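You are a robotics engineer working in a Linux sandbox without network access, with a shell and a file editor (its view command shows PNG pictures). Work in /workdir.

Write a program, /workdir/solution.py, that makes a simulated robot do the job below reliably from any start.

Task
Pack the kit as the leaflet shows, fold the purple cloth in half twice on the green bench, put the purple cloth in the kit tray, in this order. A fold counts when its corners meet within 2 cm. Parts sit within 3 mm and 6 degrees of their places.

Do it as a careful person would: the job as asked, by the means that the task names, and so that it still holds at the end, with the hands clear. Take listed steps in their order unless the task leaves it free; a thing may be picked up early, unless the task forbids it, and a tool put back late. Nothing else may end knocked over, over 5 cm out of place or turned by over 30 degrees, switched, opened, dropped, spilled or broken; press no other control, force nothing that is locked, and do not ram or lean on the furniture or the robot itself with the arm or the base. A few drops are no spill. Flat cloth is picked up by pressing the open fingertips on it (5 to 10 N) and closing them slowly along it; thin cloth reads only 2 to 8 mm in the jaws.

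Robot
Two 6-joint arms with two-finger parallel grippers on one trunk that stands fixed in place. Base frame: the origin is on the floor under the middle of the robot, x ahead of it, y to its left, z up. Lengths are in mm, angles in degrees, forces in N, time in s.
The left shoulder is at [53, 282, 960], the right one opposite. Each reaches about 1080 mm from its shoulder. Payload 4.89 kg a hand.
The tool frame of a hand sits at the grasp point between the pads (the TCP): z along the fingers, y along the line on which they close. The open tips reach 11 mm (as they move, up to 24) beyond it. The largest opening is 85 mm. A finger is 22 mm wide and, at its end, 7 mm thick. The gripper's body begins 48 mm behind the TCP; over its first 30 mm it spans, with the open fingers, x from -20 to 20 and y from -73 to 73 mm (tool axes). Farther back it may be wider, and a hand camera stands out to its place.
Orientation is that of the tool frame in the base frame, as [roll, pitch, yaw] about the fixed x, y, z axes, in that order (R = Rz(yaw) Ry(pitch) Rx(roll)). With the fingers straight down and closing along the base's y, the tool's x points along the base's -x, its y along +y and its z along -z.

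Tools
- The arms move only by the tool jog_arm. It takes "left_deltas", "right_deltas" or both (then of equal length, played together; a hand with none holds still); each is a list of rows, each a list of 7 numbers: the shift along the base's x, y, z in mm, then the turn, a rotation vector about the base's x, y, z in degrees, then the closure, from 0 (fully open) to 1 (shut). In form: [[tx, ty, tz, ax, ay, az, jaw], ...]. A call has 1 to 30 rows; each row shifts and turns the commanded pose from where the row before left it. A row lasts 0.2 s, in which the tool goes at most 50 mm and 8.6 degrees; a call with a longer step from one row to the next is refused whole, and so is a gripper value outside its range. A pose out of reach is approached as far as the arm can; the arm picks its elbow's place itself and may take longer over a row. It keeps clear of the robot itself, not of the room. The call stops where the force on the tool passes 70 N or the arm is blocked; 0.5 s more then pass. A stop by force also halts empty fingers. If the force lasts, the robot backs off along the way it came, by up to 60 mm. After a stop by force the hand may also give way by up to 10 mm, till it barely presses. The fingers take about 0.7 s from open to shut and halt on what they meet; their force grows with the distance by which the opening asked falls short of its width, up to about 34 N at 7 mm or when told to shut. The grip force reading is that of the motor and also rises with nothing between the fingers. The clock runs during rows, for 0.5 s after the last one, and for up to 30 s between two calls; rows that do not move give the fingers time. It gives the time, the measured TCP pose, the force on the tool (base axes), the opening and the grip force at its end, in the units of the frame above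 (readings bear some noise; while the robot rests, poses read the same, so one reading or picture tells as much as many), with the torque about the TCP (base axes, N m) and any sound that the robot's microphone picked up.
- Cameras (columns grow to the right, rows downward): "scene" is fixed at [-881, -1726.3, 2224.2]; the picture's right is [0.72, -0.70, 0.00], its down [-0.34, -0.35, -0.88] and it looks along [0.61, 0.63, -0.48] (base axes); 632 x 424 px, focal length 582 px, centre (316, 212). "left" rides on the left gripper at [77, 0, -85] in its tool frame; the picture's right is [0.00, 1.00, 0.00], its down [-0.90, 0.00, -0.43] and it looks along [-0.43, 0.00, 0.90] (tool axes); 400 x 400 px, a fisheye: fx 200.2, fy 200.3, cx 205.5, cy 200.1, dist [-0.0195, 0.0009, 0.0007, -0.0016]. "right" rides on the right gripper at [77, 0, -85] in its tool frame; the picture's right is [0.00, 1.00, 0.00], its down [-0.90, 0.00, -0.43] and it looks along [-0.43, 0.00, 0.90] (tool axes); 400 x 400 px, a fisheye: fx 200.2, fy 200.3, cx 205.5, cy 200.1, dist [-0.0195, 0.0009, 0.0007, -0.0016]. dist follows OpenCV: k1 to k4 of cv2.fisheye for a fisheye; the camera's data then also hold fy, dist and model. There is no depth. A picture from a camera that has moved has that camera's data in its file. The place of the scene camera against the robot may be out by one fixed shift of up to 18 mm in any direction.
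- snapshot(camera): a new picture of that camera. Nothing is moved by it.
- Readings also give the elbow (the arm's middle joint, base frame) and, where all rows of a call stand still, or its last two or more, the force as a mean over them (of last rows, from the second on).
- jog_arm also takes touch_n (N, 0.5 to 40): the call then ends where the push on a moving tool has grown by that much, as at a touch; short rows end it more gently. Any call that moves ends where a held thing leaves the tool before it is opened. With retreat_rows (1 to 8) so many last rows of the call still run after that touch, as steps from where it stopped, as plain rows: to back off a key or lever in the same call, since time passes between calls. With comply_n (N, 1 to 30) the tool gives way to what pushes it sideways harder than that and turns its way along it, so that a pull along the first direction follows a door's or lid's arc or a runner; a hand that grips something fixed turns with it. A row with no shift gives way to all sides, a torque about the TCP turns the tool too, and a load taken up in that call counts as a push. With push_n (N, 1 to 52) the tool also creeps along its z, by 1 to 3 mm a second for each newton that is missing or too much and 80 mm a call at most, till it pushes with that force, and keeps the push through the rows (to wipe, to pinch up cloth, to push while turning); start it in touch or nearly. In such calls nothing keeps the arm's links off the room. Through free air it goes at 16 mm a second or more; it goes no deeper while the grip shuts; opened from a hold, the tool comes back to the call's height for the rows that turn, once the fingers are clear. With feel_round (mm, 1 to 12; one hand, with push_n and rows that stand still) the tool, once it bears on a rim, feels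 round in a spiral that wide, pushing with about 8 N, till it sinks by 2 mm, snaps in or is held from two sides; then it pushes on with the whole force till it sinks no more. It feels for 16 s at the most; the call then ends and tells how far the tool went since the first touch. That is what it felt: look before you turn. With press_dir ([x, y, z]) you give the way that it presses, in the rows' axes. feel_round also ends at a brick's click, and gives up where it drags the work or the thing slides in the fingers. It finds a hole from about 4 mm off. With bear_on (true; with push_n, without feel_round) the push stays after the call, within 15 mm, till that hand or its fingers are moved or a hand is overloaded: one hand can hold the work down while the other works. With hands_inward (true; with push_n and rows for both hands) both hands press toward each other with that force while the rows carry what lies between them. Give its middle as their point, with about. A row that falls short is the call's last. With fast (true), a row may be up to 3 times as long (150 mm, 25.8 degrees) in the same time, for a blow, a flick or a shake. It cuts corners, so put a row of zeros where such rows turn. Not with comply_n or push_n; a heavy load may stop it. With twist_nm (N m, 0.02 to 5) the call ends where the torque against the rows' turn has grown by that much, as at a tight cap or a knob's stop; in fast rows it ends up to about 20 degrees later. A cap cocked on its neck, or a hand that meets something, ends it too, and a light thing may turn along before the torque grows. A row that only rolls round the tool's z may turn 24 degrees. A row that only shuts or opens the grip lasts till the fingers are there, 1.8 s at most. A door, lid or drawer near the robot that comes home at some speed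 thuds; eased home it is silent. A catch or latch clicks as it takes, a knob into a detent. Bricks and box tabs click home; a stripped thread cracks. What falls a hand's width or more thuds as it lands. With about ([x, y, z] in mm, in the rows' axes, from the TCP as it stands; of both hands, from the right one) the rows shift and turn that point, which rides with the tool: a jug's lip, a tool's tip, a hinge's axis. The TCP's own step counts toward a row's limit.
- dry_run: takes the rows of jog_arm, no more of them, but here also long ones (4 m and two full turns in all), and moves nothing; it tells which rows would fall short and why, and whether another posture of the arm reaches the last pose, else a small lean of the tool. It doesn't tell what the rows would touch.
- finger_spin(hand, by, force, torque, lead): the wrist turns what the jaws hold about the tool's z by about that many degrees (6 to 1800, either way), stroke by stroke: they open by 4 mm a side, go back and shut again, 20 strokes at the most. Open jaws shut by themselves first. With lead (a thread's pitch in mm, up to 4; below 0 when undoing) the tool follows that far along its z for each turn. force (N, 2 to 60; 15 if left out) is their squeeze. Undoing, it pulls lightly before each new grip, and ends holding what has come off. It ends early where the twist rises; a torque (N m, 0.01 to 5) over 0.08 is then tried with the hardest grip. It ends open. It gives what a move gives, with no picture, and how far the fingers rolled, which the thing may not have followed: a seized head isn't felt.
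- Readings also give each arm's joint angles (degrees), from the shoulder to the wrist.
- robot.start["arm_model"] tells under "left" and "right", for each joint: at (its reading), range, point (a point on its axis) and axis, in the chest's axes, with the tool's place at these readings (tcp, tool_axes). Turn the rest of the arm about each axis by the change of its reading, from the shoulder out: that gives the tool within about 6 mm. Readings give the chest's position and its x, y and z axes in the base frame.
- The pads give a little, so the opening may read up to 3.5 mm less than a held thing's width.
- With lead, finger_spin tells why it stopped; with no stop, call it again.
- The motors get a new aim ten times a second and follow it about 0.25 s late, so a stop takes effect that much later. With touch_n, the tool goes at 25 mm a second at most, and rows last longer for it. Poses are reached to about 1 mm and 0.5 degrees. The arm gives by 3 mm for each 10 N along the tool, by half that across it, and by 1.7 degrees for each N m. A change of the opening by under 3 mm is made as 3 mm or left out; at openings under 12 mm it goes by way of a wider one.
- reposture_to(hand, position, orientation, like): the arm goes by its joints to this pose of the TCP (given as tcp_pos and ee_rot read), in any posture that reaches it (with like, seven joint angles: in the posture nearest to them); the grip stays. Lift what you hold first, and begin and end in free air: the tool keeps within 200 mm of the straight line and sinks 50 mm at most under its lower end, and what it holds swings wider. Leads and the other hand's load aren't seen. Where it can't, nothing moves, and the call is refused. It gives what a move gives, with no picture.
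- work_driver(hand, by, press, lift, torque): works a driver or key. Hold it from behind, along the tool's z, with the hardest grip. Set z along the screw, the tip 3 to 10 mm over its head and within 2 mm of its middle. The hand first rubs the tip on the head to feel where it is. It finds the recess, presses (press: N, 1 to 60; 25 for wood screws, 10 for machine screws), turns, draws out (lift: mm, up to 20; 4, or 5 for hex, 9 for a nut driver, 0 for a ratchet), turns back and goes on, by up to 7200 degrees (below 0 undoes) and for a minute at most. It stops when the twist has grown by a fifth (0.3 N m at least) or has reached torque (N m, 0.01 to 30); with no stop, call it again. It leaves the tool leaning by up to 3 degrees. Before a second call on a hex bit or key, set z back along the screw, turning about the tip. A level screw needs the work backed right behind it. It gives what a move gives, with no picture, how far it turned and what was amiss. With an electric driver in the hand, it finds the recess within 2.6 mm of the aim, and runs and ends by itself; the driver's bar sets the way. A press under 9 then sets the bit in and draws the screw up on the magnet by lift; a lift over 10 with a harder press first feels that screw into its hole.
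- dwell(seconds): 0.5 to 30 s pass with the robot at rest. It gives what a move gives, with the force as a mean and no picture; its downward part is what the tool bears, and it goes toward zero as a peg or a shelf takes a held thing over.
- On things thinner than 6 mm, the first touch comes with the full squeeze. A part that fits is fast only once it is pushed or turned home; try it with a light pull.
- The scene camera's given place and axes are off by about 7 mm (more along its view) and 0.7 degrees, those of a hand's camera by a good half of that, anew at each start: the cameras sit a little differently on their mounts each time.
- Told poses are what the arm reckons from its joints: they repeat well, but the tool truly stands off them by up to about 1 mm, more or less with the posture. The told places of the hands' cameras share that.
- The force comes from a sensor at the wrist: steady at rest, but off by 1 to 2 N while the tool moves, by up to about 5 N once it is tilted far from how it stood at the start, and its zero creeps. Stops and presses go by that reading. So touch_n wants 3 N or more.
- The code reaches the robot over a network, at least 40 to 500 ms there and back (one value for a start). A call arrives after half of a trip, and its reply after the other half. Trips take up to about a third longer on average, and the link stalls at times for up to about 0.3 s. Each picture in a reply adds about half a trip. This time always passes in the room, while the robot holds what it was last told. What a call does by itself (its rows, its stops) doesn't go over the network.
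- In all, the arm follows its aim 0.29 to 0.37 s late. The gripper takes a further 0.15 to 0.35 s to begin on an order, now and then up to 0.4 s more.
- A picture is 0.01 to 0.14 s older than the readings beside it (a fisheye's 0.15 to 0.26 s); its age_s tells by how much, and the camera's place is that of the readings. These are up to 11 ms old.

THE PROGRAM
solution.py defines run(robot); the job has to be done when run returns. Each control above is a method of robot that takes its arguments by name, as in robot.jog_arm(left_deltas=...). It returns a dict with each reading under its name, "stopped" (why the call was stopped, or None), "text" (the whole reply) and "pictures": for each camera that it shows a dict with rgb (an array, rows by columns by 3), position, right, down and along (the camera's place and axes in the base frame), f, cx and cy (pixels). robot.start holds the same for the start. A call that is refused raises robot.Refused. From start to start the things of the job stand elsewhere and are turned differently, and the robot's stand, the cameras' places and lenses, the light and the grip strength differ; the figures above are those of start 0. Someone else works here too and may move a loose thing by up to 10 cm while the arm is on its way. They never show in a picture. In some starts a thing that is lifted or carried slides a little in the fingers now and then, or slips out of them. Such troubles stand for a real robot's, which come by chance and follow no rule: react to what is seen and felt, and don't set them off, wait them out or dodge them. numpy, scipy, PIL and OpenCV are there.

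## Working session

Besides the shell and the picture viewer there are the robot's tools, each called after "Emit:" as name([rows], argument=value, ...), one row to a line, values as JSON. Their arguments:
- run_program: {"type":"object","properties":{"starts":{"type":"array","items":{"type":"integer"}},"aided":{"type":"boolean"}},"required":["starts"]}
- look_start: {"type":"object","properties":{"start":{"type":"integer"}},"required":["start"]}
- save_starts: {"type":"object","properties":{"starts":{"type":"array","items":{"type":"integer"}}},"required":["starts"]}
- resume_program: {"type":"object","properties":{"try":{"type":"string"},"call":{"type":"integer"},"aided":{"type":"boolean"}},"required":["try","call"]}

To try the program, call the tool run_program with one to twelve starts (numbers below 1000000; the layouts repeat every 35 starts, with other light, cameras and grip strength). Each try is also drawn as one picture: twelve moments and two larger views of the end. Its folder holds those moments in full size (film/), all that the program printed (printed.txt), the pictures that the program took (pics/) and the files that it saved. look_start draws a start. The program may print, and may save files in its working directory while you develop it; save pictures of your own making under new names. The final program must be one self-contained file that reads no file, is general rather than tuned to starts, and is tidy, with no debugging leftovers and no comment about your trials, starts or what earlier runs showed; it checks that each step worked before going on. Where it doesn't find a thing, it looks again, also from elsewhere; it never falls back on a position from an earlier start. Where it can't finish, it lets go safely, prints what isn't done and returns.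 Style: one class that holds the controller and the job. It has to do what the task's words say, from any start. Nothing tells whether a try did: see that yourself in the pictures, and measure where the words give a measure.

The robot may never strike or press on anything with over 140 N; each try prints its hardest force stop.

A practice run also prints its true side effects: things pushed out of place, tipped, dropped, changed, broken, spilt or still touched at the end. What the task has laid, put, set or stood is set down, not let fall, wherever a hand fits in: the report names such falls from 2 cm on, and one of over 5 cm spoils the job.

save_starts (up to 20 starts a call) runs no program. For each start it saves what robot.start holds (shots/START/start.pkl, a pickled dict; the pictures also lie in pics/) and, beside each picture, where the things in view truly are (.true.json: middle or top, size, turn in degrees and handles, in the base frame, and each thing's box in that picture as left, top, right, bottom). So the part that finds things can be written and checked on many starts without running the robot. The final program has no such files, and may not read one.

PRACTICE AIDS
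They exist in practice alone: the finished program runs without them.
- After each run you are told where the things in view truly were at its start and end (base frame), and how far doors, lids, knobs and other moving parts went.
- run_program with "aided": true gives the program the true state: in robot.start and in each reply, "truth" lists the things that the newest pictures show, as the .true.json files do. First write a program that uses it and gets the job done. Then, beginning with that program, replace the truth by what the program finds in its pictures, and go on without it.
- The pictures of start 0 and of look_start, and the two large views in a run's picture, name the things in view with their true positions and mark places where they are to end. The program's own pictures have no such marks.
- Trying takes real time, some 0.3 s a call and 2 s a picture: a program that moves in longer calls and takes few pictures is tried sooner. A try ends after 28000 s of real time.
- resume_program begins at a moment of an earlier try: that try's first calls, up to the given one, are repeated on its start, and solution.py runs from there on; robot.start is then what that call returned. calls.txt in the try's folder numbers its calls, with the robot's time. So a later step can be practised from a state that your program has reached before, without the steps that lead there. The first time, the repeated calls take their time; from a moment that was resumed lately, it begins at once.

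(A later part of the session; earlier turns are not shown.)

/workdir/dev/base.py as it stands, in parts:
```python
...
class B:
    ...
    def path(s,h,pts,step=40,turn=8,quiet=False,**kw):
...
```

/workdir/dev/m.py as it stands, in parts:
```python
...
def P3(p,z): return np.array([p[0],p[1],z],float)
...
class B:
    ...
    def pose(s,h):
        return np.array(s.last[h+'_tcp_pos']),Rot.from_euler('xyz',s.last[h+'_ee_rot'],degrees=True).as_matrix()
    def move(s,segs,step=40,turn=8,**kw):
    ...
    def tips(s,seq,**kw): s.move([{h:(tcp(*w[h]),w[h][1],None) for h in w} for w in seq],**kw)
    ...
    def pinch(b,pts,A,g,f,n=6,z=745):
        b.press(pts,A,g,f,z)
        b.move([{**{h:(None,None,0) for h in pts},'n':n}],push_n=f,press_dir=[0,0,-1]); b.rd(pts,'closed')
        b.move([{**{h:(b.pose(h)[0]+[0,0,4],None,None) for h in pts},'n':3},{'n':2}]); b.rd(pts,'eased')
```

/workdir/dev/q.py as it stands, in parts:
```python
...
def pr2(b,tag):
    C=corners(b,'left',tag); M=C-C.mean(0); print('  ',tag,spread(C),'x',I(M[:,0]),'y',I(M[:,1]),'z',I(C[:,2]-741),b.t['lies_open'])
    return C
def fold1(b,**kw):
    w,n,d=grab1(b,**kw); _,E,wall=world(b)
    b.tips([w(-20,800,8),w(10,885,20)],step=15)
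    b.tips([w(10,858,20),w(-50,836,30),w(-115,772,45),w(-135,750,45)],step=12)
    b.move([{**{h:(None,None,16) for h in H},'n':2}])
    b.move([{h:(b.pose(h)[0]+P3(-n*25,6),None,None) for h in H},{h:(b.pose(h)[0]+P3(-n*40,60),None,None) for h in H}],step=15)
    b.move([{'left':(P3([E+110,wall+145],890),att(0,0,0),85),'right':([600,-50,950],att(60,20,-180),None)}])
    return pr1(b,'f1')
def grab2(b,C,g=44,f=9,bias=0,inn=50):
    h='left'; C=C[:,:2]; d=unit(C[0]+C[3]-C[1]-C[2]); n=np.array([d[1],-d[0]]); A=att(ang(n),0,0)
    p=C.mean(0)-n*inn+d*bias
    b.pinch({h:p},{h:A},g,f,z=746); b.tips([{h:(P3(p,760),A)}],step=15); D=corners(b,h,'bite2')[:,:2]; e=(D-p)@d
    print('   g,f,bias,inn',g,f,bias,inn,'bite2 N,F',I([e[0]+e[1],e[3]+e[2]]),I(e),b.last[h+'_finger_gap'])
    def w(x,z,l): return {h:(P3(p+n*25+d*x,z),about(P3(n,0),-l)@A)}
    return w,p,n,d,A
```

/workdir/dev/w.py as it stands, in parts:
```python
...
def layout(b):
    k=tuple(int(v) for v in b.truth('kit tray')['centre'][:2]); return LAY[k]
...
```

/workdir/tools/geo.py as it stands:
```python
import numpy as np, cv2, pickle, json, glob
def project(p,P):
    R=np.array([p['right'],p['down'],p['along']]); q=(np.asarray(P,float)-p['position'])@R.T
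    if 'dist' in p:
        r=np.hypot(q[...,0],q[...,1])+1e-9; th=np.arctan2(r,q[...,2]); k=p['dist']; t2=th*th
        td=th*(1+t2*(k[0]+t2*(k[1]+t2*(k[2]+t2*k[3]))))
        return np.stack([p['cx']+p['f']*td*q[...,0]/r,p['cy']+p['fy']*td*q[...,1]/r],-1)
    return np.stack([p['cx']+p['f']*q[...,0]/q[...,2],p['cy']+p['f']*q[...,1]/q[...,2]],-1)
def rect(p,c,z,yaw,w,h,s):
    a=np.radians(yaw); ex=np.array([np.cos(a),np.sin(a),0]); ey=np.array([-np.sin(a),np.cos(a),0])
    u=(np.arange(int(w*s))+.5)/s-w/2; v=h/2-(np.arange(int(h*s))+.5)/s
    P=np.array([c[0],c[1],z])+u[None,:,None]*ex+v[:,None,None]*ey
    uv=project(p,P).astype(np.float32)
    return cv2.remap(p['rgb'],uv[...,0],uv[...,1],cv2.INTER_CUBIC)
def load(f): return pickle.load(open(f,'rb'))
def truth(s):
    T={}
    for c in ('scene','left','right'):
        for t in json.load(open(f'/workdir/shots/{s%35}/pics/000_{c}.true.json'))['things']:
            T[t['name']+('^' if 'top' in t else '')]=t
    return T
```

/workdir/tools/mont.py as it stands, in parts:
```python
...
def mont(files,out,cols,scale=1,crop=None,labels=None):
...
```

Emit:
run_program(starts=[16,21,22,10,14,15,1,6,19,25], aided=true)

```text
start 16: the program ran to its end; ended at 98 s after 48 calls; force stops 0; side effects: none; picture: runs/026_start16/film.png
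truly, at the start (base frame, mm): kit tray middle [771.0, 57.0, 769.0], turned -93.0 degrees; short black spool middle [679.0, -389.0, 766.0], turned -165.0 degrees; short red spool middle [847.0, -363.0, 766.0], turned -14.0 degrees; short teal spool middle [888.0, -219.0, 766.0], turned 130.0 degrees; short purple spool middle [709.0, -250.0, 766.0], turned -6.0 degrees; short white spool middle [763.0, -189.0, 766.0], turned 174.0 degrees; yellow bead tube middle [875.0, -96.0, 768.0], turned 176.0 degrees; pink bead tube middle [765.0, -124.0, 768.0], turned -41.0 degrees; blue bead tube middle [656.0, -328.0, 768.0], turned 0.0 degrees; orange bead tube middle [819.0, -274.0, 768.0], turned 81.0 degrees; green bead tube middle [653.0, -129.0, 768.0], turned 29.0 degrees; purple cloth middle [777.0, 360.0, 741.0], its own corners [[657.0, 514.0, 741.0], [624.0, 256.0, 741.0], [884.0, 216.0, 741.0], [917.0, 471.0, 741.0]], 100% lying open; green bench top [875.0, 260.0, 740.0], turned -90.0 degrees; kit tray top [712.0, 60.0, 745.0], turned -93.0 degrees; class kit leaflet middle [1053.0, -100.0, 873.0], turned -90.0 degrees
truly, at the end (base frame, mm): kit tray middle [771.0, 57.0, 769.0], turned -93.0 degrees; short black spool middle [679.0, -389.0, 766.0], turned -165.0 degrees; short red spool middle [847.0, -363.0, 766.0], turned -14.0 degrees; short teal spool middle [888.0, -219.0, 766.0], turned 130.0 degrees; short purple spool middle [709.0, -250.0, 766.0], turned -6.0 degrees; short white spool middle [763.0, -189.0, 766.0], turned 174.0 degrees; yellow bead tube middle [875.0, -96.0, 768.0], turned 176.0 degrees; pink bead tube middle [765.0, -124.0, 768.0], turned -41.0 degrees; blue bead tube middle [656.0, -328.0, 768.0], turned 0.0 degrees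; orange bead tube middle [819.0, -274.0, 768.0], turned 81.0 degrees; green bead tube middle [653.0, -129.0, 768.0], turned 29.0 degrees; purple cloth middle [718.0, 416.0, 747.0], its own corners [[783.0, 350.0, 741.0], [782.0, 354.0, 741.0], [795.0, 367.0, 741.0], [783.0, 380.0, 741.0]], 29% lying open; green bench top [875.0, 260.0, 740.0], turned -90.0 degrees; kit tray top [712.0, 60.0, 745.0], turned -93.0 degrees
lean 18 bite [8, 2] [-115, -113, 111, 107] [1.7, 1.7]
   f1 [5, 6, -1] [3, 2, 0]
   g,f,bias,inn 44 9 0 30 bite2 N,F [9, 5] [108, -100, -91, 96] 2.4
   hang2 26 x [2, -4, 12, -10] y [4, -1, -7, 3] z [31, 35, 50, 44] 0.11
   lay0 24 x [-5, 0, 13, -8] y [-10, -7, 6, 10] z [0, 2, 0, 0] 0.28
   lay1 53 x [-6, 1, 13, -8] y [-5, 8, -26, 23] z [0, 0, 0, 0] 0.26
   lay2 54 x [2, -8, 10, -4] y [-1, 7, -29, 23] z [0, 1, 0, 0] 0.26
   lay3 30 x [-3, -4, 9, -3] y [-13, -9, 4, 17] z [0, 0, 0, 0] 0.27
   f2 30 x [-3, -4, 9, -3] y [-13, -9, 4, 17] z [0, 0, 0, 0] 0.29

start 21: the program ran to its end; ended at 103 s after 48 calls; force stops 0; side effects: none; picture: runs/026_start21/film.png
truly, at the start (base frame, mm): kit tray middle [772.0, 56.0, 769.0], turned -94.0 degrees; short black spool middle [687.0, -272.0, 766.0], turned 71.0 degrees; short red spool middle [807.0, -346.0, 766.0], turned 11.0 degrees; short teal spool middle [834.0, -208.0, 766.0], turned 9.0 degrees; short purple spool middle [638.0, -180.0, 766.0], turned 80.0 degrees; short white spool middle [645.0, -344.0, 766.0], turned -116.0 degrees; yellow bead tube middle [753.0, -266.0, 768.0], turned -42.0 degrees; pink bead tube middle [795.0, -103.0, 768.0], turned -164.0 degrees; blue bead tube middle [888.0, -270.0, 768.0], turned 97.0 degrees; orange bead tube middle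 [848.0, -114.0, 768.0], turned 116.0 degrees; green bead tube middle [749.0, -113.0, 768.0], turned 20.0 degrees; purple cloth middle [789.0, 372.0, 741.0], its own corners [[635.0, 491.0, 741.0], [666.0, 233.0, 741.0], [929.0, 259.0, 741.0], [898.0, 516.0, 741.0]], 100% lying open; green bench top [875.0, 260.0, 740.0], turned -90.0 degrees; kit tray top [713.0, 61.0, 745.0], turned -94.0 degrees
truly, at the end (base frame, mm): kit tray middle [772.0, 56.0, 769.0], turned -94.0 degrees; short black spool middle [687.0, -272.0, 766.0], turned 71.0 degrees; short red spool middle [807.0, -346.0, 766.0], turned 11.0 degrees; short teal spool middle [834.0, -208.0, 766.0], turned 9.0 degrees; short purple spool middle [638.0, -180.0, 766.0], turned 80.0 degrees; short white spool middle [645.0, -344.0, 766.0], turned -116.0 degrees; yellow bead tube middle [753.0, -266.0, 768.0], turned -42.0 degrees; pink bead tube middle [795.0, -103.0, 768.0], turned -164.0 degrees; blue bead tube middle [888.0, -270.0, 768.0], turned 97.0 degrees; orange bead tube middle [848.0, -114.0, 768.0], turned 116.0 degrees; green bead tube middle [749.0, -113.0, 768.0], turned 20.0 degrees; purple cloth middle [707.0, 386.0, 754.0], its own corners [[656.0, 402.0, 741.0], [780.0, 300.0, 741.0], [774.0, 412.0, 741.0], [731.0, 425.0, 742.0]], 32% lying open; green bench top [875.0, 260.0, 740.0], turned -90.0 degrees; kit tray top [713.0, 61.0, 745.0], turned -94.0 degrees
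lean 20 bite [5, 4] [-113, -113, 109, 108] [2.0, 1.6]
   f1 [3, 6, -1] [4, 5, 0]
   g,f,bias,inn 44 9 0 50 bite2 N,F [8, 1] [117, -109, -103, 105] 8.6
   hang2 197 x [-60, -2, 48, 14] y [85, -103, 8, 10] z [0, 1, 53, 39] 0.17
   lay0 195 x [-86, 36, 59, -10] y [59, -93, -4, 37] z [0, 1, 0, 0] 0.3
   lay1 190 x [-84, 35, 48, 2] y [75, -73, -9, 8] z [0, 1, 0, 0] 0.3
   lay2 178 x [-72, 40, 38, -8] y [57, -81, 10, 13] z [0, 2, 1, 1] 0.29
   lay3 162 x [-80, 45, 39, -4] y [18, -86, 28, 40] z [0, 0, 0, 1] 0.31
   f2 161 x [-79, 45, 39, -4] y [17, -85, 27, 40] z [0, 0, 0, 1] 0.32

start 22: the program ran to its end; ended at 104 s after 48 calls; force stops 0; side effects: none; picture: runs/026_start22/film.png
truly, at the start (base frame, mm): kit tray middle [789.0, 42.0, 769.0], turned -92.0 degrees; short black spool middle [701.0, -171.0, 766.0], turned -118.0 degrees; short red spool middle [790.0, -185.0, 766.0], turned -44.0 degrees; short teal spool middle [885.0, -313.0, 766.0], turned 133.0 degrees; short purple spool middle [740.0, -249.0, 766.0], turned 4.0 degrees; short white spool middle [827.0, -249.0, 766.0], turned 83.0 degrees; yellow bead tube middle [772.0, -314.0, 768.0], turned -156.0 degrees; pink bead tube middle [708.0, -324.0, 768.0], turned -134.0 degrees; blue bead tube middle [913.0, -121.0, 768.0], turned 41.0 degrees; orange bead tube middle [800.0, -116.0, 768.0], turned -177.0 degrees; green bead tube middle [888.0, -185.0, 768.0], turned -43.0 degrees; purple cloth middle [814.0, 339.0, 741.0], its own corners [[677.0, 478.0, 741.0], [675.0, 218.0, 741.0], [938.0, 209.0, 741.0], [942.0, 468.0, 741.0]], 100% lying open; green bench top [875.0, 260.0, 740.0], turned -90.0 degrees; kit tray top [730.0, 44.0, 745.0], turned -92.0 degrees
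truly, at the end (base frame, mm): kit tray middle [789.0, 42.0, 769.0], turned -92.0 degrees; short black spool middle [701.0, -171.0, 766.0], turned -118.0 degrees; short red spool middle [790.0, -185.0, 766.0], turned -44.0 degrees; short teal spool middle [885.0, -313.0, 766.0], turned 133.0 degrees; short purple spool middle [740.0, -249.0, 766.0], turned 4.0 degrees; short white spool middle [827.0, -249.0, 766.0], turned 83.0 degrees; yellow bead tube middle [772.0, -314.0, 768.0], turned -156.0 degrees; pink bead tube middle [708.0, -324.0, 768.0], turned -134.0 degrees; blue bead tube middle [913.0, -121.0, 768.0], turned 41.0 degrees; orange bead tube middle [800.0, -116.0, 768.0], turned -177.0 degrees; green bead tube middle [888.0, -185.0, 768.0], turned -43.0 degrees; purple cloth middle [687.0, 387.0, 752.0], its own corners [[709.0, 396.0, 741.0], [634.0, 290.0, 742.0], [783.0, 357.0, 741.0], [730.0, 343.0, 741.0]], 29% lying open; green bench top [875.0, 260.0, 740.0], turned -90.0 degrees; kit tray top [730.0, 44.0, 745.0], turned -92.0 degrees
lean 14 bite [11, 0] [-117, -114, 114, 106] [2.0, 1.6]
   f1 [5, 6, -1] [2, 2, 0]
   g,f,bias,inn 44 9 0 70 bite2 N,F [8, 13] [118, -111, -97, 110] 7.5
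   hang2 121 x [-16, -38, 46, 10] y [61, -58, 1, -4] z [0, 1, 44, 26] 0.16
   lay0 155 x [-10, -68, 68, 11] y [54, -60, 15, -9] z [0, 1, 0, 0] 0.28
   lay1 129 x [-5, -65, 58, 11] y [74, -40, -21, -13] z [0, 1, 0, 1] 0.25
   lay2 129 x [-7, -66, 60, 14] y [72, -44, -16, -12] z [0, 1, 0, 5] 0.25
   lay3 164 x [-5, -80, 69, 16] y [49, -57, 12, -4] z [0, 1, 0, 0] 0.29
   f2 163 x [-5, -80, 69, 16] y [50, -56, 10, -4] z [0, 1, 0, 0] 0.29

start 10: the program ran to its end; ended at 97 s after 48 calls; force stops 0; side effects: none; picture: runs/026_start10/film.png
truly, at the start (base frame, mm): kit tray middle [791.0, 38.0, 769.0], turned -93.0 degrees; short black spool middle [895.0, -338.0, 766.0], turned 108.0 degrees; short red spool middle [867.0, -175.0, 766.0], turned 143.0 degrees; short teal spool middle [695.0, -344.0, 766.0], turned 77.0 degrees; short purple spool middle [648.0, -268.0, 766.0], turned 132.0 degrees; short white spool middle [841.0, -240.0, 766.0], turned 33.0 degrees; yellow bead tube middle [751.0, -342.0, 768.0], turned 59.0 degrees; pink bead tube middle [799.0, -136.0, 768.0], turned 101.0 degrees; blue bead tube middle [728.0, -138.0, 768.0], turned -158.0 degrees; orange bead tube middle [622.0, -151.0, 768.0], turned 170.0 degrees; green bead tube middle [780.0, -206.0, 768.0], turned 111.0 degrees; purple cloth middle [824.0, 363.0, 741.0], its own corners [[697.0, 511.0, 741.0], [677.0, 252.0, 741.0], [939.0, 225.0, 741.0], [960.0, 484.0, 741.0]], 100% lying open; green bench top [875.0, 260.0, 740.0], turned -90.0 degrees; kit tray top [732.0, 41.0, 745.0], turned -93.0 degrees
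truly, at the end (base frame, mm): kit tray middle [791.0, 38.0, 769.0], turned -93.0 degrees; short black spool middle [895.0, -338.0, 766.0], turned 108.0 degrees; short red spool middle [867.0, -175.0, 766.0], turned 143.0 degrees; short white spool middle [841.0, -240.0, 766.0], turned 33.0 degrees; yellow bead tube middle [751.0, -342.0, 768.0], turned 59.0 degrees; pink bead tube middle [799.0, -136.0, 768.0], turned 101.0 degrees; blue bead tube middle [728.0, -138.0, 768.0], turned -158.0 degrees; orange bead tube middle [622.0, -151.0, 768.0], turned 170.0 degrees; green bead tube middle [780.0, -206.0, 768.0], turned 111.0 degrees; purple cloth middle [686.0, 427.0, 751.0], its own corners [[722.0, 366.0, 740.0], [718.0, 363.0, 741.0], [776.0, 383.0, 741.0], [713.0, 406.0, 744.0]], 29% lying open; green bench top [875.0, 260.0, 740.0], turned -90.0 degrees; kit tray top [732.0, 41.0, 745.0], turned -93.0 degrees
lean 14 bite [9, -1] [-115, -112, 114, 106] [1.7, 1.7]
   f1 [3, 5, -1] [3, 1, 0]
   g,f,bias,inn 44 9 0 90 bite2 N,F [8, 15] [124, -116, -102, 117] 2.3
   hang2 45 x [-10, 14, 16, -20] y [9, -8, -12, 10] z [20, 24, 45, 28] 0.15
   lay0 71 x [-14, -6, 46, -26] y [-14, 2, 5, 8] z [0, 0, 0, 6] 0.29
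   lay1 76 x [-16, 2, 42, -28] y [6, 6, -20, 8] z [9, 0, 0, 5] 0.27
   lay2 74 x [-12, -2, 40, -26] y [8, 4, -24, 12] z [6, 0, 0, 2] 0.26
   lay3 72 x [-8, -14, 45, -23] y [-8, -11, -2, 21] z [0, 0, 0, 5] 0.27
   f2 67 x [-10, -14, 44, -19] y [-14, -16, 4, 26] z [-1, 0, 0, 3] 0.29

start 14: the program ran to its end; ended at 100 s after 48 calls; force stops 0; side effects: none; picture: runs/026_start14/film.png
truly, at the start (base frame, mm): kit tray middle [772.0, 44.0, 769.0], turned -100.0 degrees; short black spool middle [847.0, -203.0, 766.0], turned 176.0 degrees; short red spool middle [694.0, -265.0, 766.0], turned 50.0 degrees; short teal spool middle [904.0, -302.0, 766.0], turned -45.0 degrees; short purple spool middle [842.0, -143.0, 766.0], turned -133.0 degrees; short white spool middle [654.0, -327.0, 766.0], turned 8.0 degrees; yellow bead tube middle [749.0, -264.0, 768.0], turned 109.0 degrees; pink bead tube middle [798.0, -281.0, 768.0], turned -26.0 degrees; blue bead tube middle [760.0, -161.0, 768.0], turned -152.0 degrees; orange bead tube middle [675.0, -194.0, 768.0], turned 180.0 degrees; green bead tube middle [748.0, -218.0, 768.0], turned -75.0 degrees; purple cloth middle [783.0, 332.0, 741.0], its own corners [[637.0, 463.0, 741.0], [650.0, 203.0, 741.0], [914.0, 210.0, 741.0], [902.0, 470.0, 741.0]], 100% lying open; green bench top [875.0, 260.0, 740.0], turned -90.0 degrees; kit tray top [714.0, 54.0, 745.0], turned -100.0 degrees
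truly, at the end (base frame, mm): kit tray middle [772.0, 44.0, 769.0], turned -100.0 degrees; short black spool middle [847.0, -203.0, 766.0], turned 176.0 degrees; short red spool middle [694.0, -265.0, 766.0], turned 50.0 degrees; short teal spool middle [904.0, -302.0, 766.0], turned -45.0 degrees; short purple spool middle [842.0, -143.0, 766.0], turned -133.0 degrees; short white spool middle [654.0, -327.0, 766.0], turned 8.0 degrees; yellow bead tube middle [749.0, -264.0, 768.0], turned 109.0 degrees; pink bead tube middle [798.0, -281.0, 768.0], turned -26.0 degrees; blue bead tube middle [760.0, -161.0, 768.0], turned -152.0 degrees; orange bead tube middle [675.0, -194.0, 768.0], turned 180.0 degrees; green bead tube middle [748.0, -218.0, 768.0], turned -75.0 degrees; purple cloth middle [716.0, 391.0, 752.0], its own corners [[784.0, 438.0, 741.0], [691.0, 263.0, 742.0], [792.0, 360.0, 741.0], [734.0, 364.0, 747.0]], 33% lying open; green bench top [875.0, 260.0, 740.0], turned -90.0 degrees; kit tray top [714.0, 54.0, 745.0], turned -100.0 degrees
lean 18 bite [8, 5] [-116, -114, 109, 108] [1.9, 1.6]
   f1 [1, 8, -1] [3, 7, 0]
   g,f,bias,inn 50 7 0 30 bite2 N,F [10, -3] [113, -103, -101, 98] 6.7
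   hang2 201 x [3, -7, 16, -13] y [105, -96, -5, -5] z [0, 1, 45, 41] 0.23
   lay0 211 x [16, -44, 40, -12] y [100, -102, 2, 0] z [0, 1, 0, 5] 0.29
   lay1 202 x [16, -35, 36, -18] y [110, -85, -32, 6] z [0, 1, 17, 6] 0.3
   lay2 198 x [20, -36, 35, -19] y [104, -86, -23, 6] z [0, 1, 18, 3] 0.31
   lay3 198 x [34, -59, 42, -16] y [82, -94, 4, 8] z [0, 1, 0, 6] 0.3
   f2 198 x [34, -59, 42, -16] y [82, -93, 4, 8] z [0, 1, 0, 6] 0.33

start 15: the program ran to its end; ended at 109 s after 48 calls; force stops 0; side effects: none; picture: runs/026_start15/film.png
truly, at the start (base frame, mm): kit tray middle [786.0, 93.0, 769.0], turned -96.0 degrees; short black spool middle [821.0, -85.0, 766.0], turned -88.0 degrees; short red spool middle [838.0, -143.0, 766.0], turned -128.0 degrees; short teal spool middle [864.0, -218.0, 766.0], turned -126.0 degrees; short purple spool middle [752.0, -92.0, 766.0], turned 22.0 degrees; short white spool middle [763.0, -200.0, 766.0], turned -75.0 degrees; yellow bead tube middle [888.0, -75.0, 768.0], turned -151.0 degrees; pink bead tube middle [704.0, -178.0, 768.0], turned 28.0 degrees; blue bead tube middle [669.0, -292.0, 768.0], turned 60.0 degrees; orange bead tube middle [683.0, -82.0, 768.0], turned 161.0 degrees; green bead tube middle [795.0, -254.0, 768.0], turned 145.0 degrees; purple cloth middle [808.0, 392.0, 741.0], its own corners [[674.0, 534.0, 741.0], [666.0, 274.0, 741.0], [929.0, 259.0, 741.0], [938.0, 517.0, 741.0]], 100% lying open; green bench top [875.0, 310.0, 740.0], turned -90.0 degrees; kit tray top [727.0, 99.0, 745.0], turned -96.0 degrees; class kit leaflet middle [1053.0, -50.0, 873.0], turned -90.0 degrees
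truly, at the end (base frame, mm): kit tray middle [786.0, 93.0, 769.0], turned -96.0 degrees; short black spool middle [821.0, -85.0, 766.0], turned -88.0 degrees; short red spool middle [838.0, -143.0, 766.0], turned -128.0 degrees; short teal spool middle [864.0, -218.0, 766.0], turned -126.0 degrees; short purple spool middle [752.0, -92.0, 766.0], turned 22.0 degrees; short white spool middle [763.0, -200.0, 766.0], turned -75.0 degrees; yellow bead tube middle [888.0, -75.0, 768.0], turned -151.0 degrees; pink bead tube middle [704.0, -178.0, 768.0], turned 28.0 degrees; orange bead tube middle [683.0, -82.0, 768.0], turned 161.0 degrees; green bead tube middle [795.0, -254.0, 768.0], turned 145.0 degrees; purple cloth middle [705.0, 447.0, 754.0], its own corners [[737.0, 391.0, 741.0], [641.0, 416.0, 740.0], [788.0, 415.0, 741.0], [758.0, 409.0, 751.0]], 31% lying open; green bench top [875.0, 310.0, 740.0], turned -90.0 degrees; kit tray top [727.0, 99.0, 745.0], turned -96.0 degrees
lean 28 bite [9, 6] [-116, -113, 107, 107] [2.1, 1.8]
   f1 [5, 6, -1] [4, 4, 0]
   g,f,bias,inn 50 7 0 50 bite2 N,F [5, 3] [114, -109, -103, 106] 8.0
   hang2 37 x [-2, 0, 18, -16] y [-4, -8, 3, 10] z [14, 19, 44, 35] 0.1
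   lay0 46 x [-9, -8, 23, -6] y [-17, -13, 16, 14] z [0, 7, 0, 0] 0.28
   lay1 95 x [8, -58, 36, 14] y [-3, 8, -5, -1] z [0, 0, 0, 0] 0.27
   lay2 129 x [12, -82, 48, 22] y [-3, 2, 5, -5] z [0, -1, 0, 6] 0.28
   lay3 145 x [6, -90, 55, 28] y [-18, 7, 9, 2] z [1, 0, 0, 13] 0.3
   f2 147 x [6, -90, 57, 27] y [-17, 8, 7, 1] z [0, -1, 0, 10] 0.31

start 1: the program ran to its end; ended at 100 s after 48 calls; force stops 0; side effects: none; picture: runs/026_start1/film.png
truly, at the start (base frame, mm): kit tray middle [843.0, 102.0, 769.0], turned -89.0 degrees; short black spool middle [767.0, -217.0, 766.0], turned 97.0 degrees; short red spool middle [715.0, -76.0, 766.0], turned 35.0 degrees; short teal spool middle [851.0, -225.0, 766.0], turned 170.0 degrees; short purple spool middle [852.0, -59.0, 766.0], turned -93.0 degrees; short white spool middle [896.0, -139.0, 766.0], turned 13.0 degrees; yellow bead tube middle [943.0, -86.0, 768.0], turned 76.0 degrees; pink bead tube middle [680.0, -253.0, 768.0], turned -59.0 degrees; blue bead tube middle [693.0, -130.0, 768.0], turned -16.0 degrees; orange bead tube middle [941.0, -188.0, 768.0], turned -2.0 degrees; green bead tube middle [706.0, -196.0, 768.0], turned -98.0 degrees; purple cloth middle [845.0, 407.0, 741.0], its own corners [[691.0, 527.0, 741.0], [721.0, 269.0, 742.0], [984.0, 294.0, 741.0], [955.0, 551.0, 741.0]], 100% lying open; green bench top [925.0, 310.0, 740.0], turned -90.0 degrees; kit tray top [784.0, 101.0, 745.0], turned -89.0 degrees
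truly, at the end (base frame, mm): kit tray middle [843.0, 102.0, 769.0], turned -89.0 degrees; short black spool middle [767.0, -217.0, 766.0], turned 97.0 degrees; short red spool middle [715.0, -76.0, 766.0], turned 35.0 degrees; short teal spool middle [851.0, -225.0, 766.0], turned 170.0 degrees; short purple spool middle [852.0, -59.0, 766.0], turned -93.0 degrees; short white spool middle [896.0, -139.0, 766.0], turned 13.0 degrees; yellow bead tube middle [943.0, -86.0, 768.0], turned 76.0 degrees; pink bead tube middle [680.0, -253.0, 768.0], turned -59.0 degrees; blue bead tube middle [693.0, -130.0, 768.0], turned -16.0 degrees; orange bead tube middle [941.0, -188.0, 768.0], turned -2.0 degrees; green bead tube middle [706.0, -196.0, 768.0], turned -98.0 degrees; purple cloth middle [746.0, 469.0, 749.0], its own corners [[802.0, 404.0, 741.0], [801.0, 400.0, 742.0], [804.0, 394.0, 743.0], [796.0, 430.0, 741.0]], 28% lying open; green bench top [925.0, 310.0, 740.0], turned -90.0 degrees; kit tray top [784.0, 101.0, 745.0], turned -89.0 degrees
lean 48 bite [10, 11] [-118, -123, 112, 108] [2.0, 1.5]
   f1 [6, 5, -1] [-3, 5, 0]
   g,f,bias,inn 50 7 0 70 bite2 N,F [5, -6] [103, -98, -101, 96] 2.9
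   hang2 33 x [7, -1, 0, -7] y [0, -4, -14, 18] z [38, 41, 37, 44] 0.1
   lay0 24 x [0, 2, 4, -4] y [-5, -3, -8, 15] z [0, 0, 0, 0] 0.28
   lay1 27 x [4, 0, 4, -8] y [5, -1, -13, 9] z [1, 3, 11, 0] 0.23
   lay2 32 x [2, 0, 6, -8] y [4, -3, -13, 12] z [0, 1, 12, 0] 0.23
   lay3 38 x [1, 1, 3, -5] y [-3, -7, -14, 23] z [0, 1, 2, 0] 0.27
   f2 37 x [1, 0, 3, -5] y [-3, -7, -13, 23] z [0, 1, 2, 0] 0.28

start 6: the program ran to its end; ended at 108 s after 48 calls; force stops 0; side effects: none; picture: runs/026_start6/film.png
truly, at the start (base frame, mm): kit tray middle [830.0, 59.0, 769.0], turned -89.0 degrees; short black spool middle [931.0, -146.0, 766.0], turned 156.0 degrees; short red spool middle [837.0, -202.0, 766.0], turned 90.0 degrees; short teal spool middle [833.0, -123.0, 766.0], turned -69.0 degrees; short purple spool middle [706.0, -272.0, 766.0], turned 120.0 degrees; short white spool middle [929.0, -294.0, 766.0], turned -123.0 degrees; yellow bead tube middle [694.0, -192.0, 768.0], turned 175.0 degrees; pink bead tube middle [945.0, -220.0, 768.0], turned -1.0 degrees; blue bead tube middle [753.0, -367.0, 768.0], turned 132.0 degrees; orange bead tube middle [704.0, -147.0, 768.0], turned 87.0 degrees; green bead tube middle [764.0, -269.0, 768.0], turned -136.0 degrees; purple cloth middle [851.0, 364.0, 741.0], its own corners [[701.0, 489.0, 741.0], [724.0, 231.0, 741.0], [986.0, 245.0, 741.0], [966.0, 504.0, 741.0]], 100% lying open; green bench top [925.0, 260.0, 740.0], turned -90.0 degrees; kit tray top [771.0, 58.0, 745.0], turned -89.0 degrees
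truly, at the end (base frame, mm): kit tray middle [830.0, 59.0, 769.0], turned -89.0 degrees; short black spool middle [931.0, -146.0, 766.0], turned 156.0 degrees; short red spool middle [837.0, -202.0, 766.0], turned 90.0 degrees; short teal spool middle [833.0, -123.0, 766.0], turned -69.0 degrees; short purple spool middle [706.0, -272.0, 766.0], turned 120.0 degrees; short white spool middle [929.0, -294.0, 766.0], turned -123.0 degrees; yellow bead tube middle [694.0, -192.0, 768.0], turned 175.0 degrees; pink bead tube middle [945.0, -220.0, 768.0], turned -1.0 degrees; blue bead tube middle [753.0, -367.0, 768.0], turned 132.0 degrees; orange bead tube middle [704.0, -147.0, 768.0], turned 87.0 degrees; green bead tube middle [764.0, -269.0, 768.0], turned -136.0 degrees; purple cloth middle [739.0, 430.0, 750.0], its own corners [[790.0, 364.0, 741.0], [778.0, 381.0, 742.0], [780.0, 345.0, 741.0], [784.0, 388.0, 741.0]], 26% lying open; green bench top [925.0, 260.0, 740.0], turned -90.0 degrees; kit tray top [771.0, 58.0, 745.0], turned -89.0 degrees
lean 34 bite [8, 9] [-115, -113, 104, 107] [1.7, 1.7]
   f1 [5, 9, -1] [3, 8, 0]
   g,f,bias,inn 50 7 0 90 bite2 N,F [14, -6] [112, -98, -107, 101] 2.4
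   hang2 65 x [-4, 4, 0, 0] y [20, -26, -30, 35] z [27, 39, 31, 39] 0.15
   lay0 57 x [24, -1, -3, -19] y [22, -18, -28, 24] z [0, 0, 0, 0] 0.26
   lay1 76 x [19, -7, -7, -4] y [8, 8, -46, 30] z [0, 0, 0, -1] 0.25
   lay2 70 x [10, -6, -4, 0] y [0, 18, -44, 26] z [0, 1, 0, 0] 0.25
   lay3 42 x [7, -5, -2, 1] y [-5, 12, -24, 18] z [0, 1, 0, 1] 0.25
   f2 43 x [7, -5, -3, 1] y [-6, 12, -24, 18] z [0, 1, 0, 0] 0.26

start 19: the program ran to its end; ended at 104 s after 48 calls; force stops 0; side effects: none; picture: runs/026_start19/film.png
truly, at the start (base frame, mm): kit tray middle [794.0, 153.0, 769.0], turned -89.0 degrees; short black spool middle [906.0, -82.0, 766.0], turned -172.0 degrees; short red spool middle [666.0, -83.0, 766.0], turned 117.0 degrees; short teal spool middle [812.0, -11.0, 766.0], turned -9.0 degrees; short purple spool middle [735.0, -158.0, 766.0], turned 8.0 degrees; short white spool middle [835.0, -136.0, 766.0], turned 156.0 degrees; yellow bead tube middle [717.0, -101.0, 768.0], turned 90.0 degrees; pink bead tube middle [649.0, -212.0, 768.0], turned -147.0 degrees; blue bead tube middle [745.0, -23.0, 768.0], turned -159.0 degrees; orange bead tube middle [877.0, -223.0, 768.0], turned 124.0 degrees; green bead tube middle [896.0, -8.0, 768.0], turned -170.0 degrees; purple cloth middle [820.0, 468.0, 741.0], its own corners [[729.0, 640.0, 741.0], [651.0, 392.0, 741.0], [900.0, 307.0, 741.0], [979.0, 555.0, 741.0]], 100% lying open; green bench top [875.0, 360.0, 740.0], turned -90.0 degrees; kit tray top [735.0, 152.0, 745.0], turned -89.0 degrees
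truly, at the end (base frame, mm): kit tray middle [794.0, 153.0, 769.0], turned -89.0 degrees; short black spool middle [906.0, -82.0, 766.0], turned -172.0 degrees; short red spool middle [666.0, -83.0, 766.0], turned 117.0 degrees; short teal spool middle [812.0, -11.0, 766.0], turned -9.0 degrees; short purple spool middle [735.0, -158.0, 766.0], turned 8.0 degrees; short white spool middle [835.0, -136.0, 766.0], turned 156.0 degrees; yellow bead tube middle [717.0, -101.0, 768.0], turned 90.0 degrees; pink bead tube middle [649.0, -212.0, 768.0], turned -147.0 degrees; blue bead tube middle [745.0, -23.0, 768.0], turned -159.0 degrees; orange bead tube middle [877.0, -223.0, 768.0], turned 124.0 degrees; green bead tube middle [896.0, -8.0, 768.0], turned -170.0 degrees; purple cloth middle [709.0, 539.0, 748.0], its own corners [[769.0, 494.0, 741.0], [756.0, 475.0, 741.0], [758.0, 437.0, 742.0], [763.0, 558.0, 741.0]], 36% lying open; green bench top [875.0, 360.0, 740.0], turned -90.0 degrees; kit tray top [735.0, 152.0, 745.0], turned -89.0 degrees
lean 46 bite [10, 8] [-116, -123, 115, 106] [2.1, 1.5]
   f1 [1, 11, -1] [4, 10, 0]
   g,f,bias,inn 44 9 26 50 bite2 N,F [-45, -59] [89, -134, -144, 85] 2.7
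   hang2 93 x [9, 5, 0, -14] y [-4, -7, -19, 29] z [57, 9, 2, 80] 0.1
   lay0 120 x [8, -7, -3, 3] y [-2, -5, -57, 63] z [0, 0, 0, 3] 0.33
   lay1 80 x [4, 1, -3, -3] y [-15, 18, -42, 38] z [0, 0, 0, 0] 0.25
   lay2 90 x [5, 4, -4, -5] y [-12, 12, -45, 45] z [0, 0, 0, 0] 0.26
   lay3 116 x [10, -5, -3, -1] y [15, -19, -56, 60] z [0, 0, 0, 3] 0.34
   f2 121 x [8, -6, -4, 2] y [3, -16, -54, 67] z [0, 0, 1, 0] 0.36

start 25: the program ran to its end; ended at 124 s after 48 calls; force stops 0; side effects: none; picture: runs/026_start25/film.png
truly, at the start (base frame, mm): kit tray middle [821.0, 39.0, 769.0], turned -92.0 degrees; short black spool middle [845.0, -254.0, 766.0], turned 76.0 degrees; short red spool middle [821.0, -130.0, 766.0], turned 60.0 degrees; short teal spool middle [925.0, -278.0, 766.0], turned 150.0 degrees; short purple spool middle [829.0, -193.0, 766.0], turned -101.0 degrees; short white spool middle [766.0, -347.0, 766.0], turned -102.0 degrees; yellow bead tube middle [710.0, -299.0, 768.0], turned 76.0 degrees; pink bead tube middle [741.0, -187.0, 768.0], turned 136.0 degrees; blue bead tube middle [758.0, -289.0, 768.0], turned 88.0 degrees; orange bead tube middle [758.0, -125.0, 768.0], turned -109.0 degrees; green bead tube middle [838.0, -311.0, 768.0], turned 94.0 degrees; purple cloth middle [806.0, 372.0, 741.0], its own corners [[666.0, 508.0, 741.0], [669.0, 247.0, 741.0], [933.0, 244.0, 741.0], [931.0, 503.0, 741.0]], 100% lying open; green bench top [925.0, 260.0, 740.0], turned -90.0 degrees; kit tray top [762.0, 41.0, 745.0], turned -92.0 degrees
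truly, at the end (base frame, mm): kit tray middle [821.0, 39.0, 769.0], turned -92.0 degrees; short black spool middle [845.0, -254.0, 766.0], turned 76.0 degrees; short red spool middle [821.0, -130.0, 766.0], turned 60.0 degrees; short teal spool middle [925.0, -278.0, 766.0], turned 150.0 degrees; short purple spool middle [829.0, -193.0, 766.0], turned -101.0 degrees; short white spool middle [766.0, -347.0, 766.0], turned -102.0 degrees; yellow bead tube middle [710.0, -299.0, 768.0], turned 76.0 degrees; pink bead tube middle [741.0, -187.0, 768.0], turned 136.0 degrees; blue bead tube middle [758.0, -289.0, 768.0], turned 88.0 degrees; orange bead tube middle [758.0, -125.0, 768.0], turned -109.0 degrees; green bead tube middle [838.0, -311.0, 768.0], turned 94.0 degrees; purple cloth middle [750.0, 433.0, 749.0], its own corners [[814.0, 421.0, 741.0], [804.0, 372.0, 741.0], [809.0, 341.0, 746.0], [805.0, 420.0, 742.0]], 32% lying open; green bench top [925.0, 260.0, 740.0], turned -90.0 degrees; kit tray top [762.0, 41.0, 745.0], turned -92.0 degrees
lean 30 bite [8, 12] [-116, -116, 104, 108] [1.6, 1.6]
   f1 [2, 9, -1] [7, 8, 1]
   g,f,bias,inn 50 7 26 70 bite2 N,F [-46, -65] [76, -123, -131, 66] 2.3
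   hang2 66 x [3, 0, -4, 0] y [10, -1, -18, 10] z [64, 20, 15, 75] 0.1
   lay0 80 x [5, 0, -3, -1] y [26, -30, -38, 42] z [0, 0, 0, 0] 0.32
   lay1 92 x [2, -1, 1, -1] y [42, -24, -50, 31] z [0, 0, 1, 2] 0.26
   lay2 91 x [0, -4, 3, 1] y [42, -18, -48, 24] z [0, 0, 0, 4] 0.27
   lay3 80 x [6, -4, 1, -3] y [32, -16, -48, 32] z [0, 0, 5, 1] 0.32
   f2 80 x [6, -4, 1, -3] y [32, -16, -48, 32] z [0, 0, 5, 1] 0.32
```

```bash
cd /workdir; python - <<'E'
import sys,glob; sys.path[:0]=['tools']
from geo import *; from mont import mont
ims=[];labs=[]
for s in (16,1,6,21):
    for tag in ('f1','bite2','hang2','lay0','f2'):
        ims.append(load(glob.glob(f'runs/026_start{s}/v*_{tag}.pkl')[0])['rgb'][20:330]); labs.append(f'{s} {tag}')
mont(ims,'tmp/a.png',5,0.9,labels=labs)
E
```

```text
(no output)
```

View /workdir/tmp/a.png

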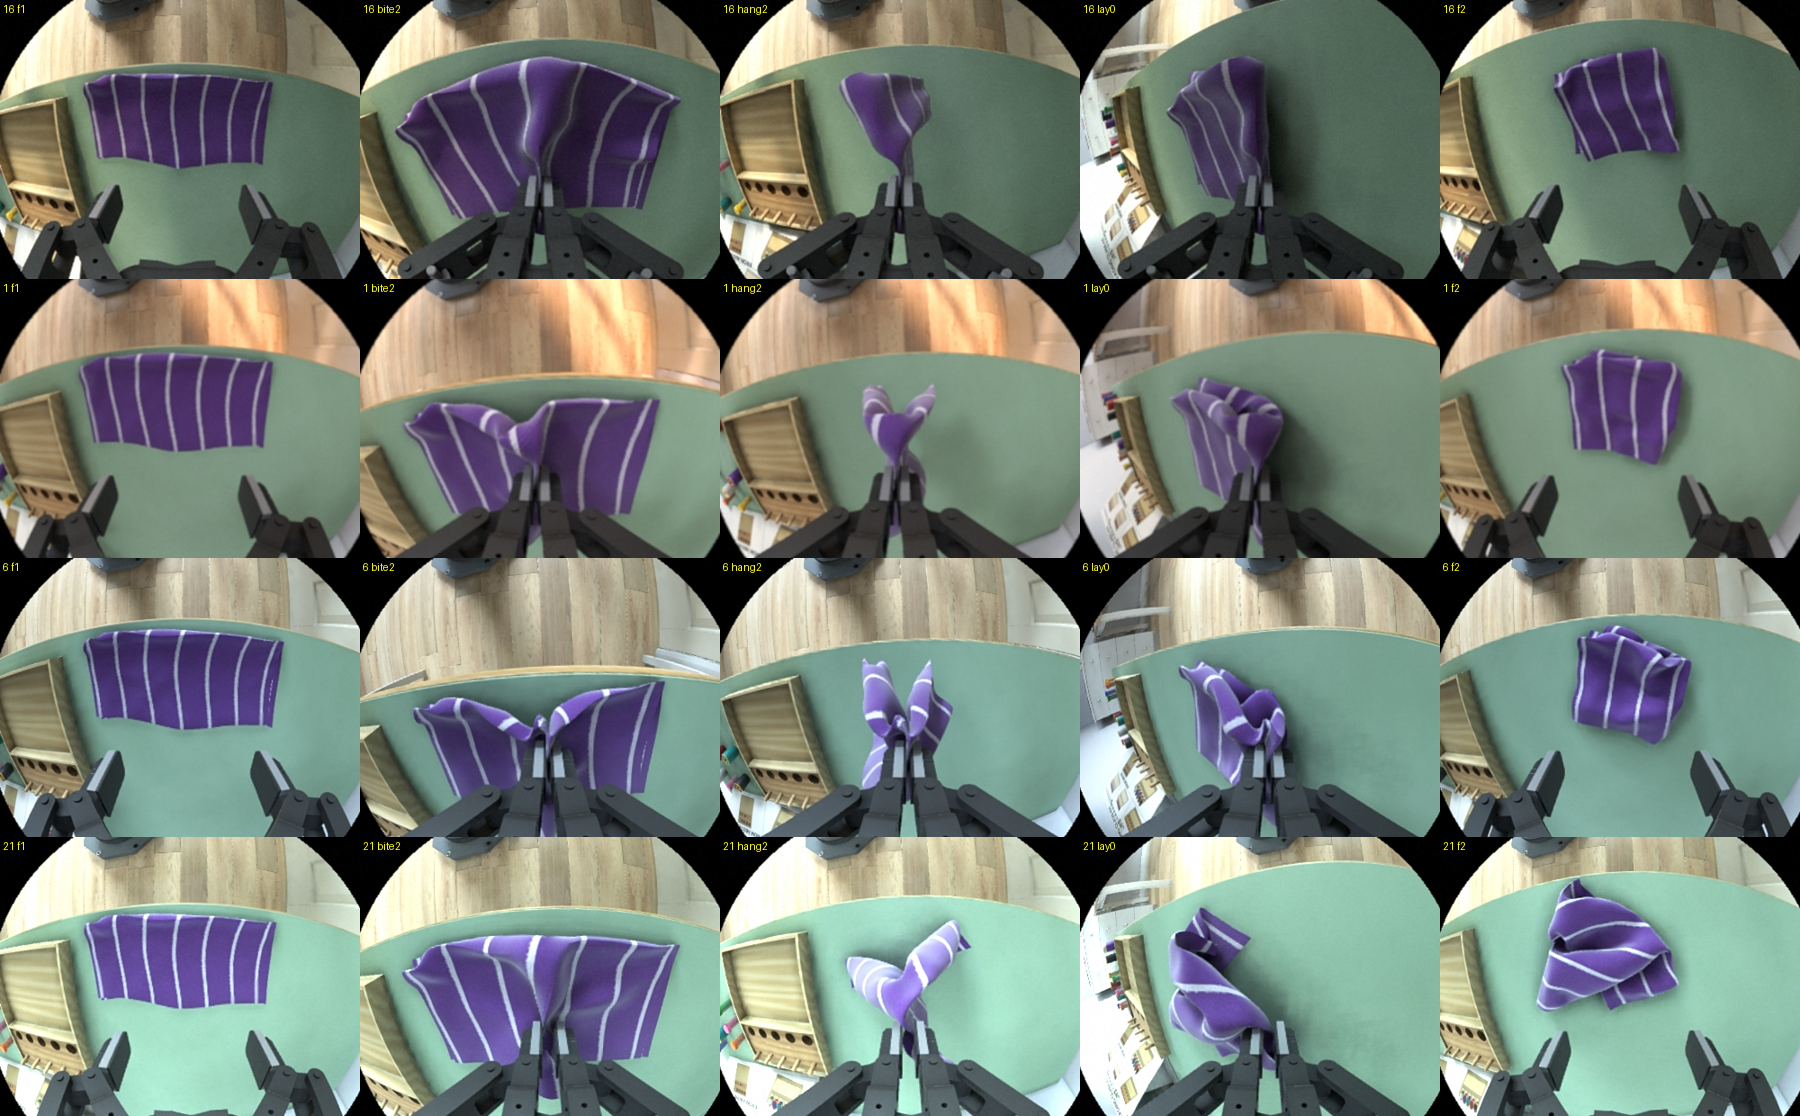

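```bash
cd /workdir; python - <<'E'
s=open('dev/q.py').read()
s=s.replace("def grab2(b,C,g=44,f=9,bias=0,inn=50):","def grab2(b,C,g=44,f=9,bias=0,inn=50,rows=6):").replace("b.pinch({h:p},{h:A},g,f,z=746);","b.pinch({h:p},{h:A},g,f,n=rows,z=746 if g<62 else 741);")
open('dev/q.py','w').write(s)
E
cat > dev/c17.py <<'E'
def run(robot):
    b=B(robot); k=layout(b); h='left'
    g,f,bias,inn={16:(60,9,3,20),21:(60,9,3,45),22:(72,9,3,20),10:(72,9,3,45),14:(85,9,3,20),15:(85,9,3,45),1:(85,9,3,62),6:(60,16,3,30),19:(85,16,3,30),25:(44,16,3,15)}[k]
    C=fold1(b,dx=(6.5,-2))
    w,p,n,d,A=grab2(b,C,g,f,bias,inn,rows=12)
    u=(g-44)/2
    b.tips([w(0,830,0),w(70,885-u,-10)],step=15); pr2(b,'hang2')
    b.tips([w(70,852-u,-10),w(10,826-u,-25),w(-45+u,770,-45),w(-62+u,753,-45)],step=10); pr2(b,'lay0')
    b.move([{h:(None,None,20),'n':2}]); q=b.pose(h)[0]
    b.move([{h:(q+P3(-d*(25+u),8+u*.5),None,None)},{h:(q+P3(-d*(35+u),60),None,None)}],step=15)
    b.move([{h:(P3(p+n*30,880),A,85)}]); pr2(b,'f2')
E
cat dev/m.py dev/w.py dev/q.py dev/c17.py > solution.py; cat > tools/vw4.py <<'E'
import sys,glob; sys.path[:0]=['/workdir/tools']
from geo import *; from mont import mont
# vw4.py RUN scale starts(comma) tags...
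ims=[];labs=[]
for s in sys.argv[3].split(','):
    for tag in sys.argv[4:]:
        fs=sorted(glob.glob(f'/workdir/runs/{sys.argv[1]}_start{s}/v*_{tag}.pkl'))
        ims.append(load(fs[-1])['rgb'][30:300,20:380] if fs else np.zeros((270,360,3),np.uint8)); labs.append(f'{s} {tag}')
n=len(sys.argv[4:]); mont(ims,'/workdir/tmp/a.png',n if n>3 else 2*n if n>1 else 6,float(sys.argv[2]),labels=labs)
E
```

```text
(no output)
```

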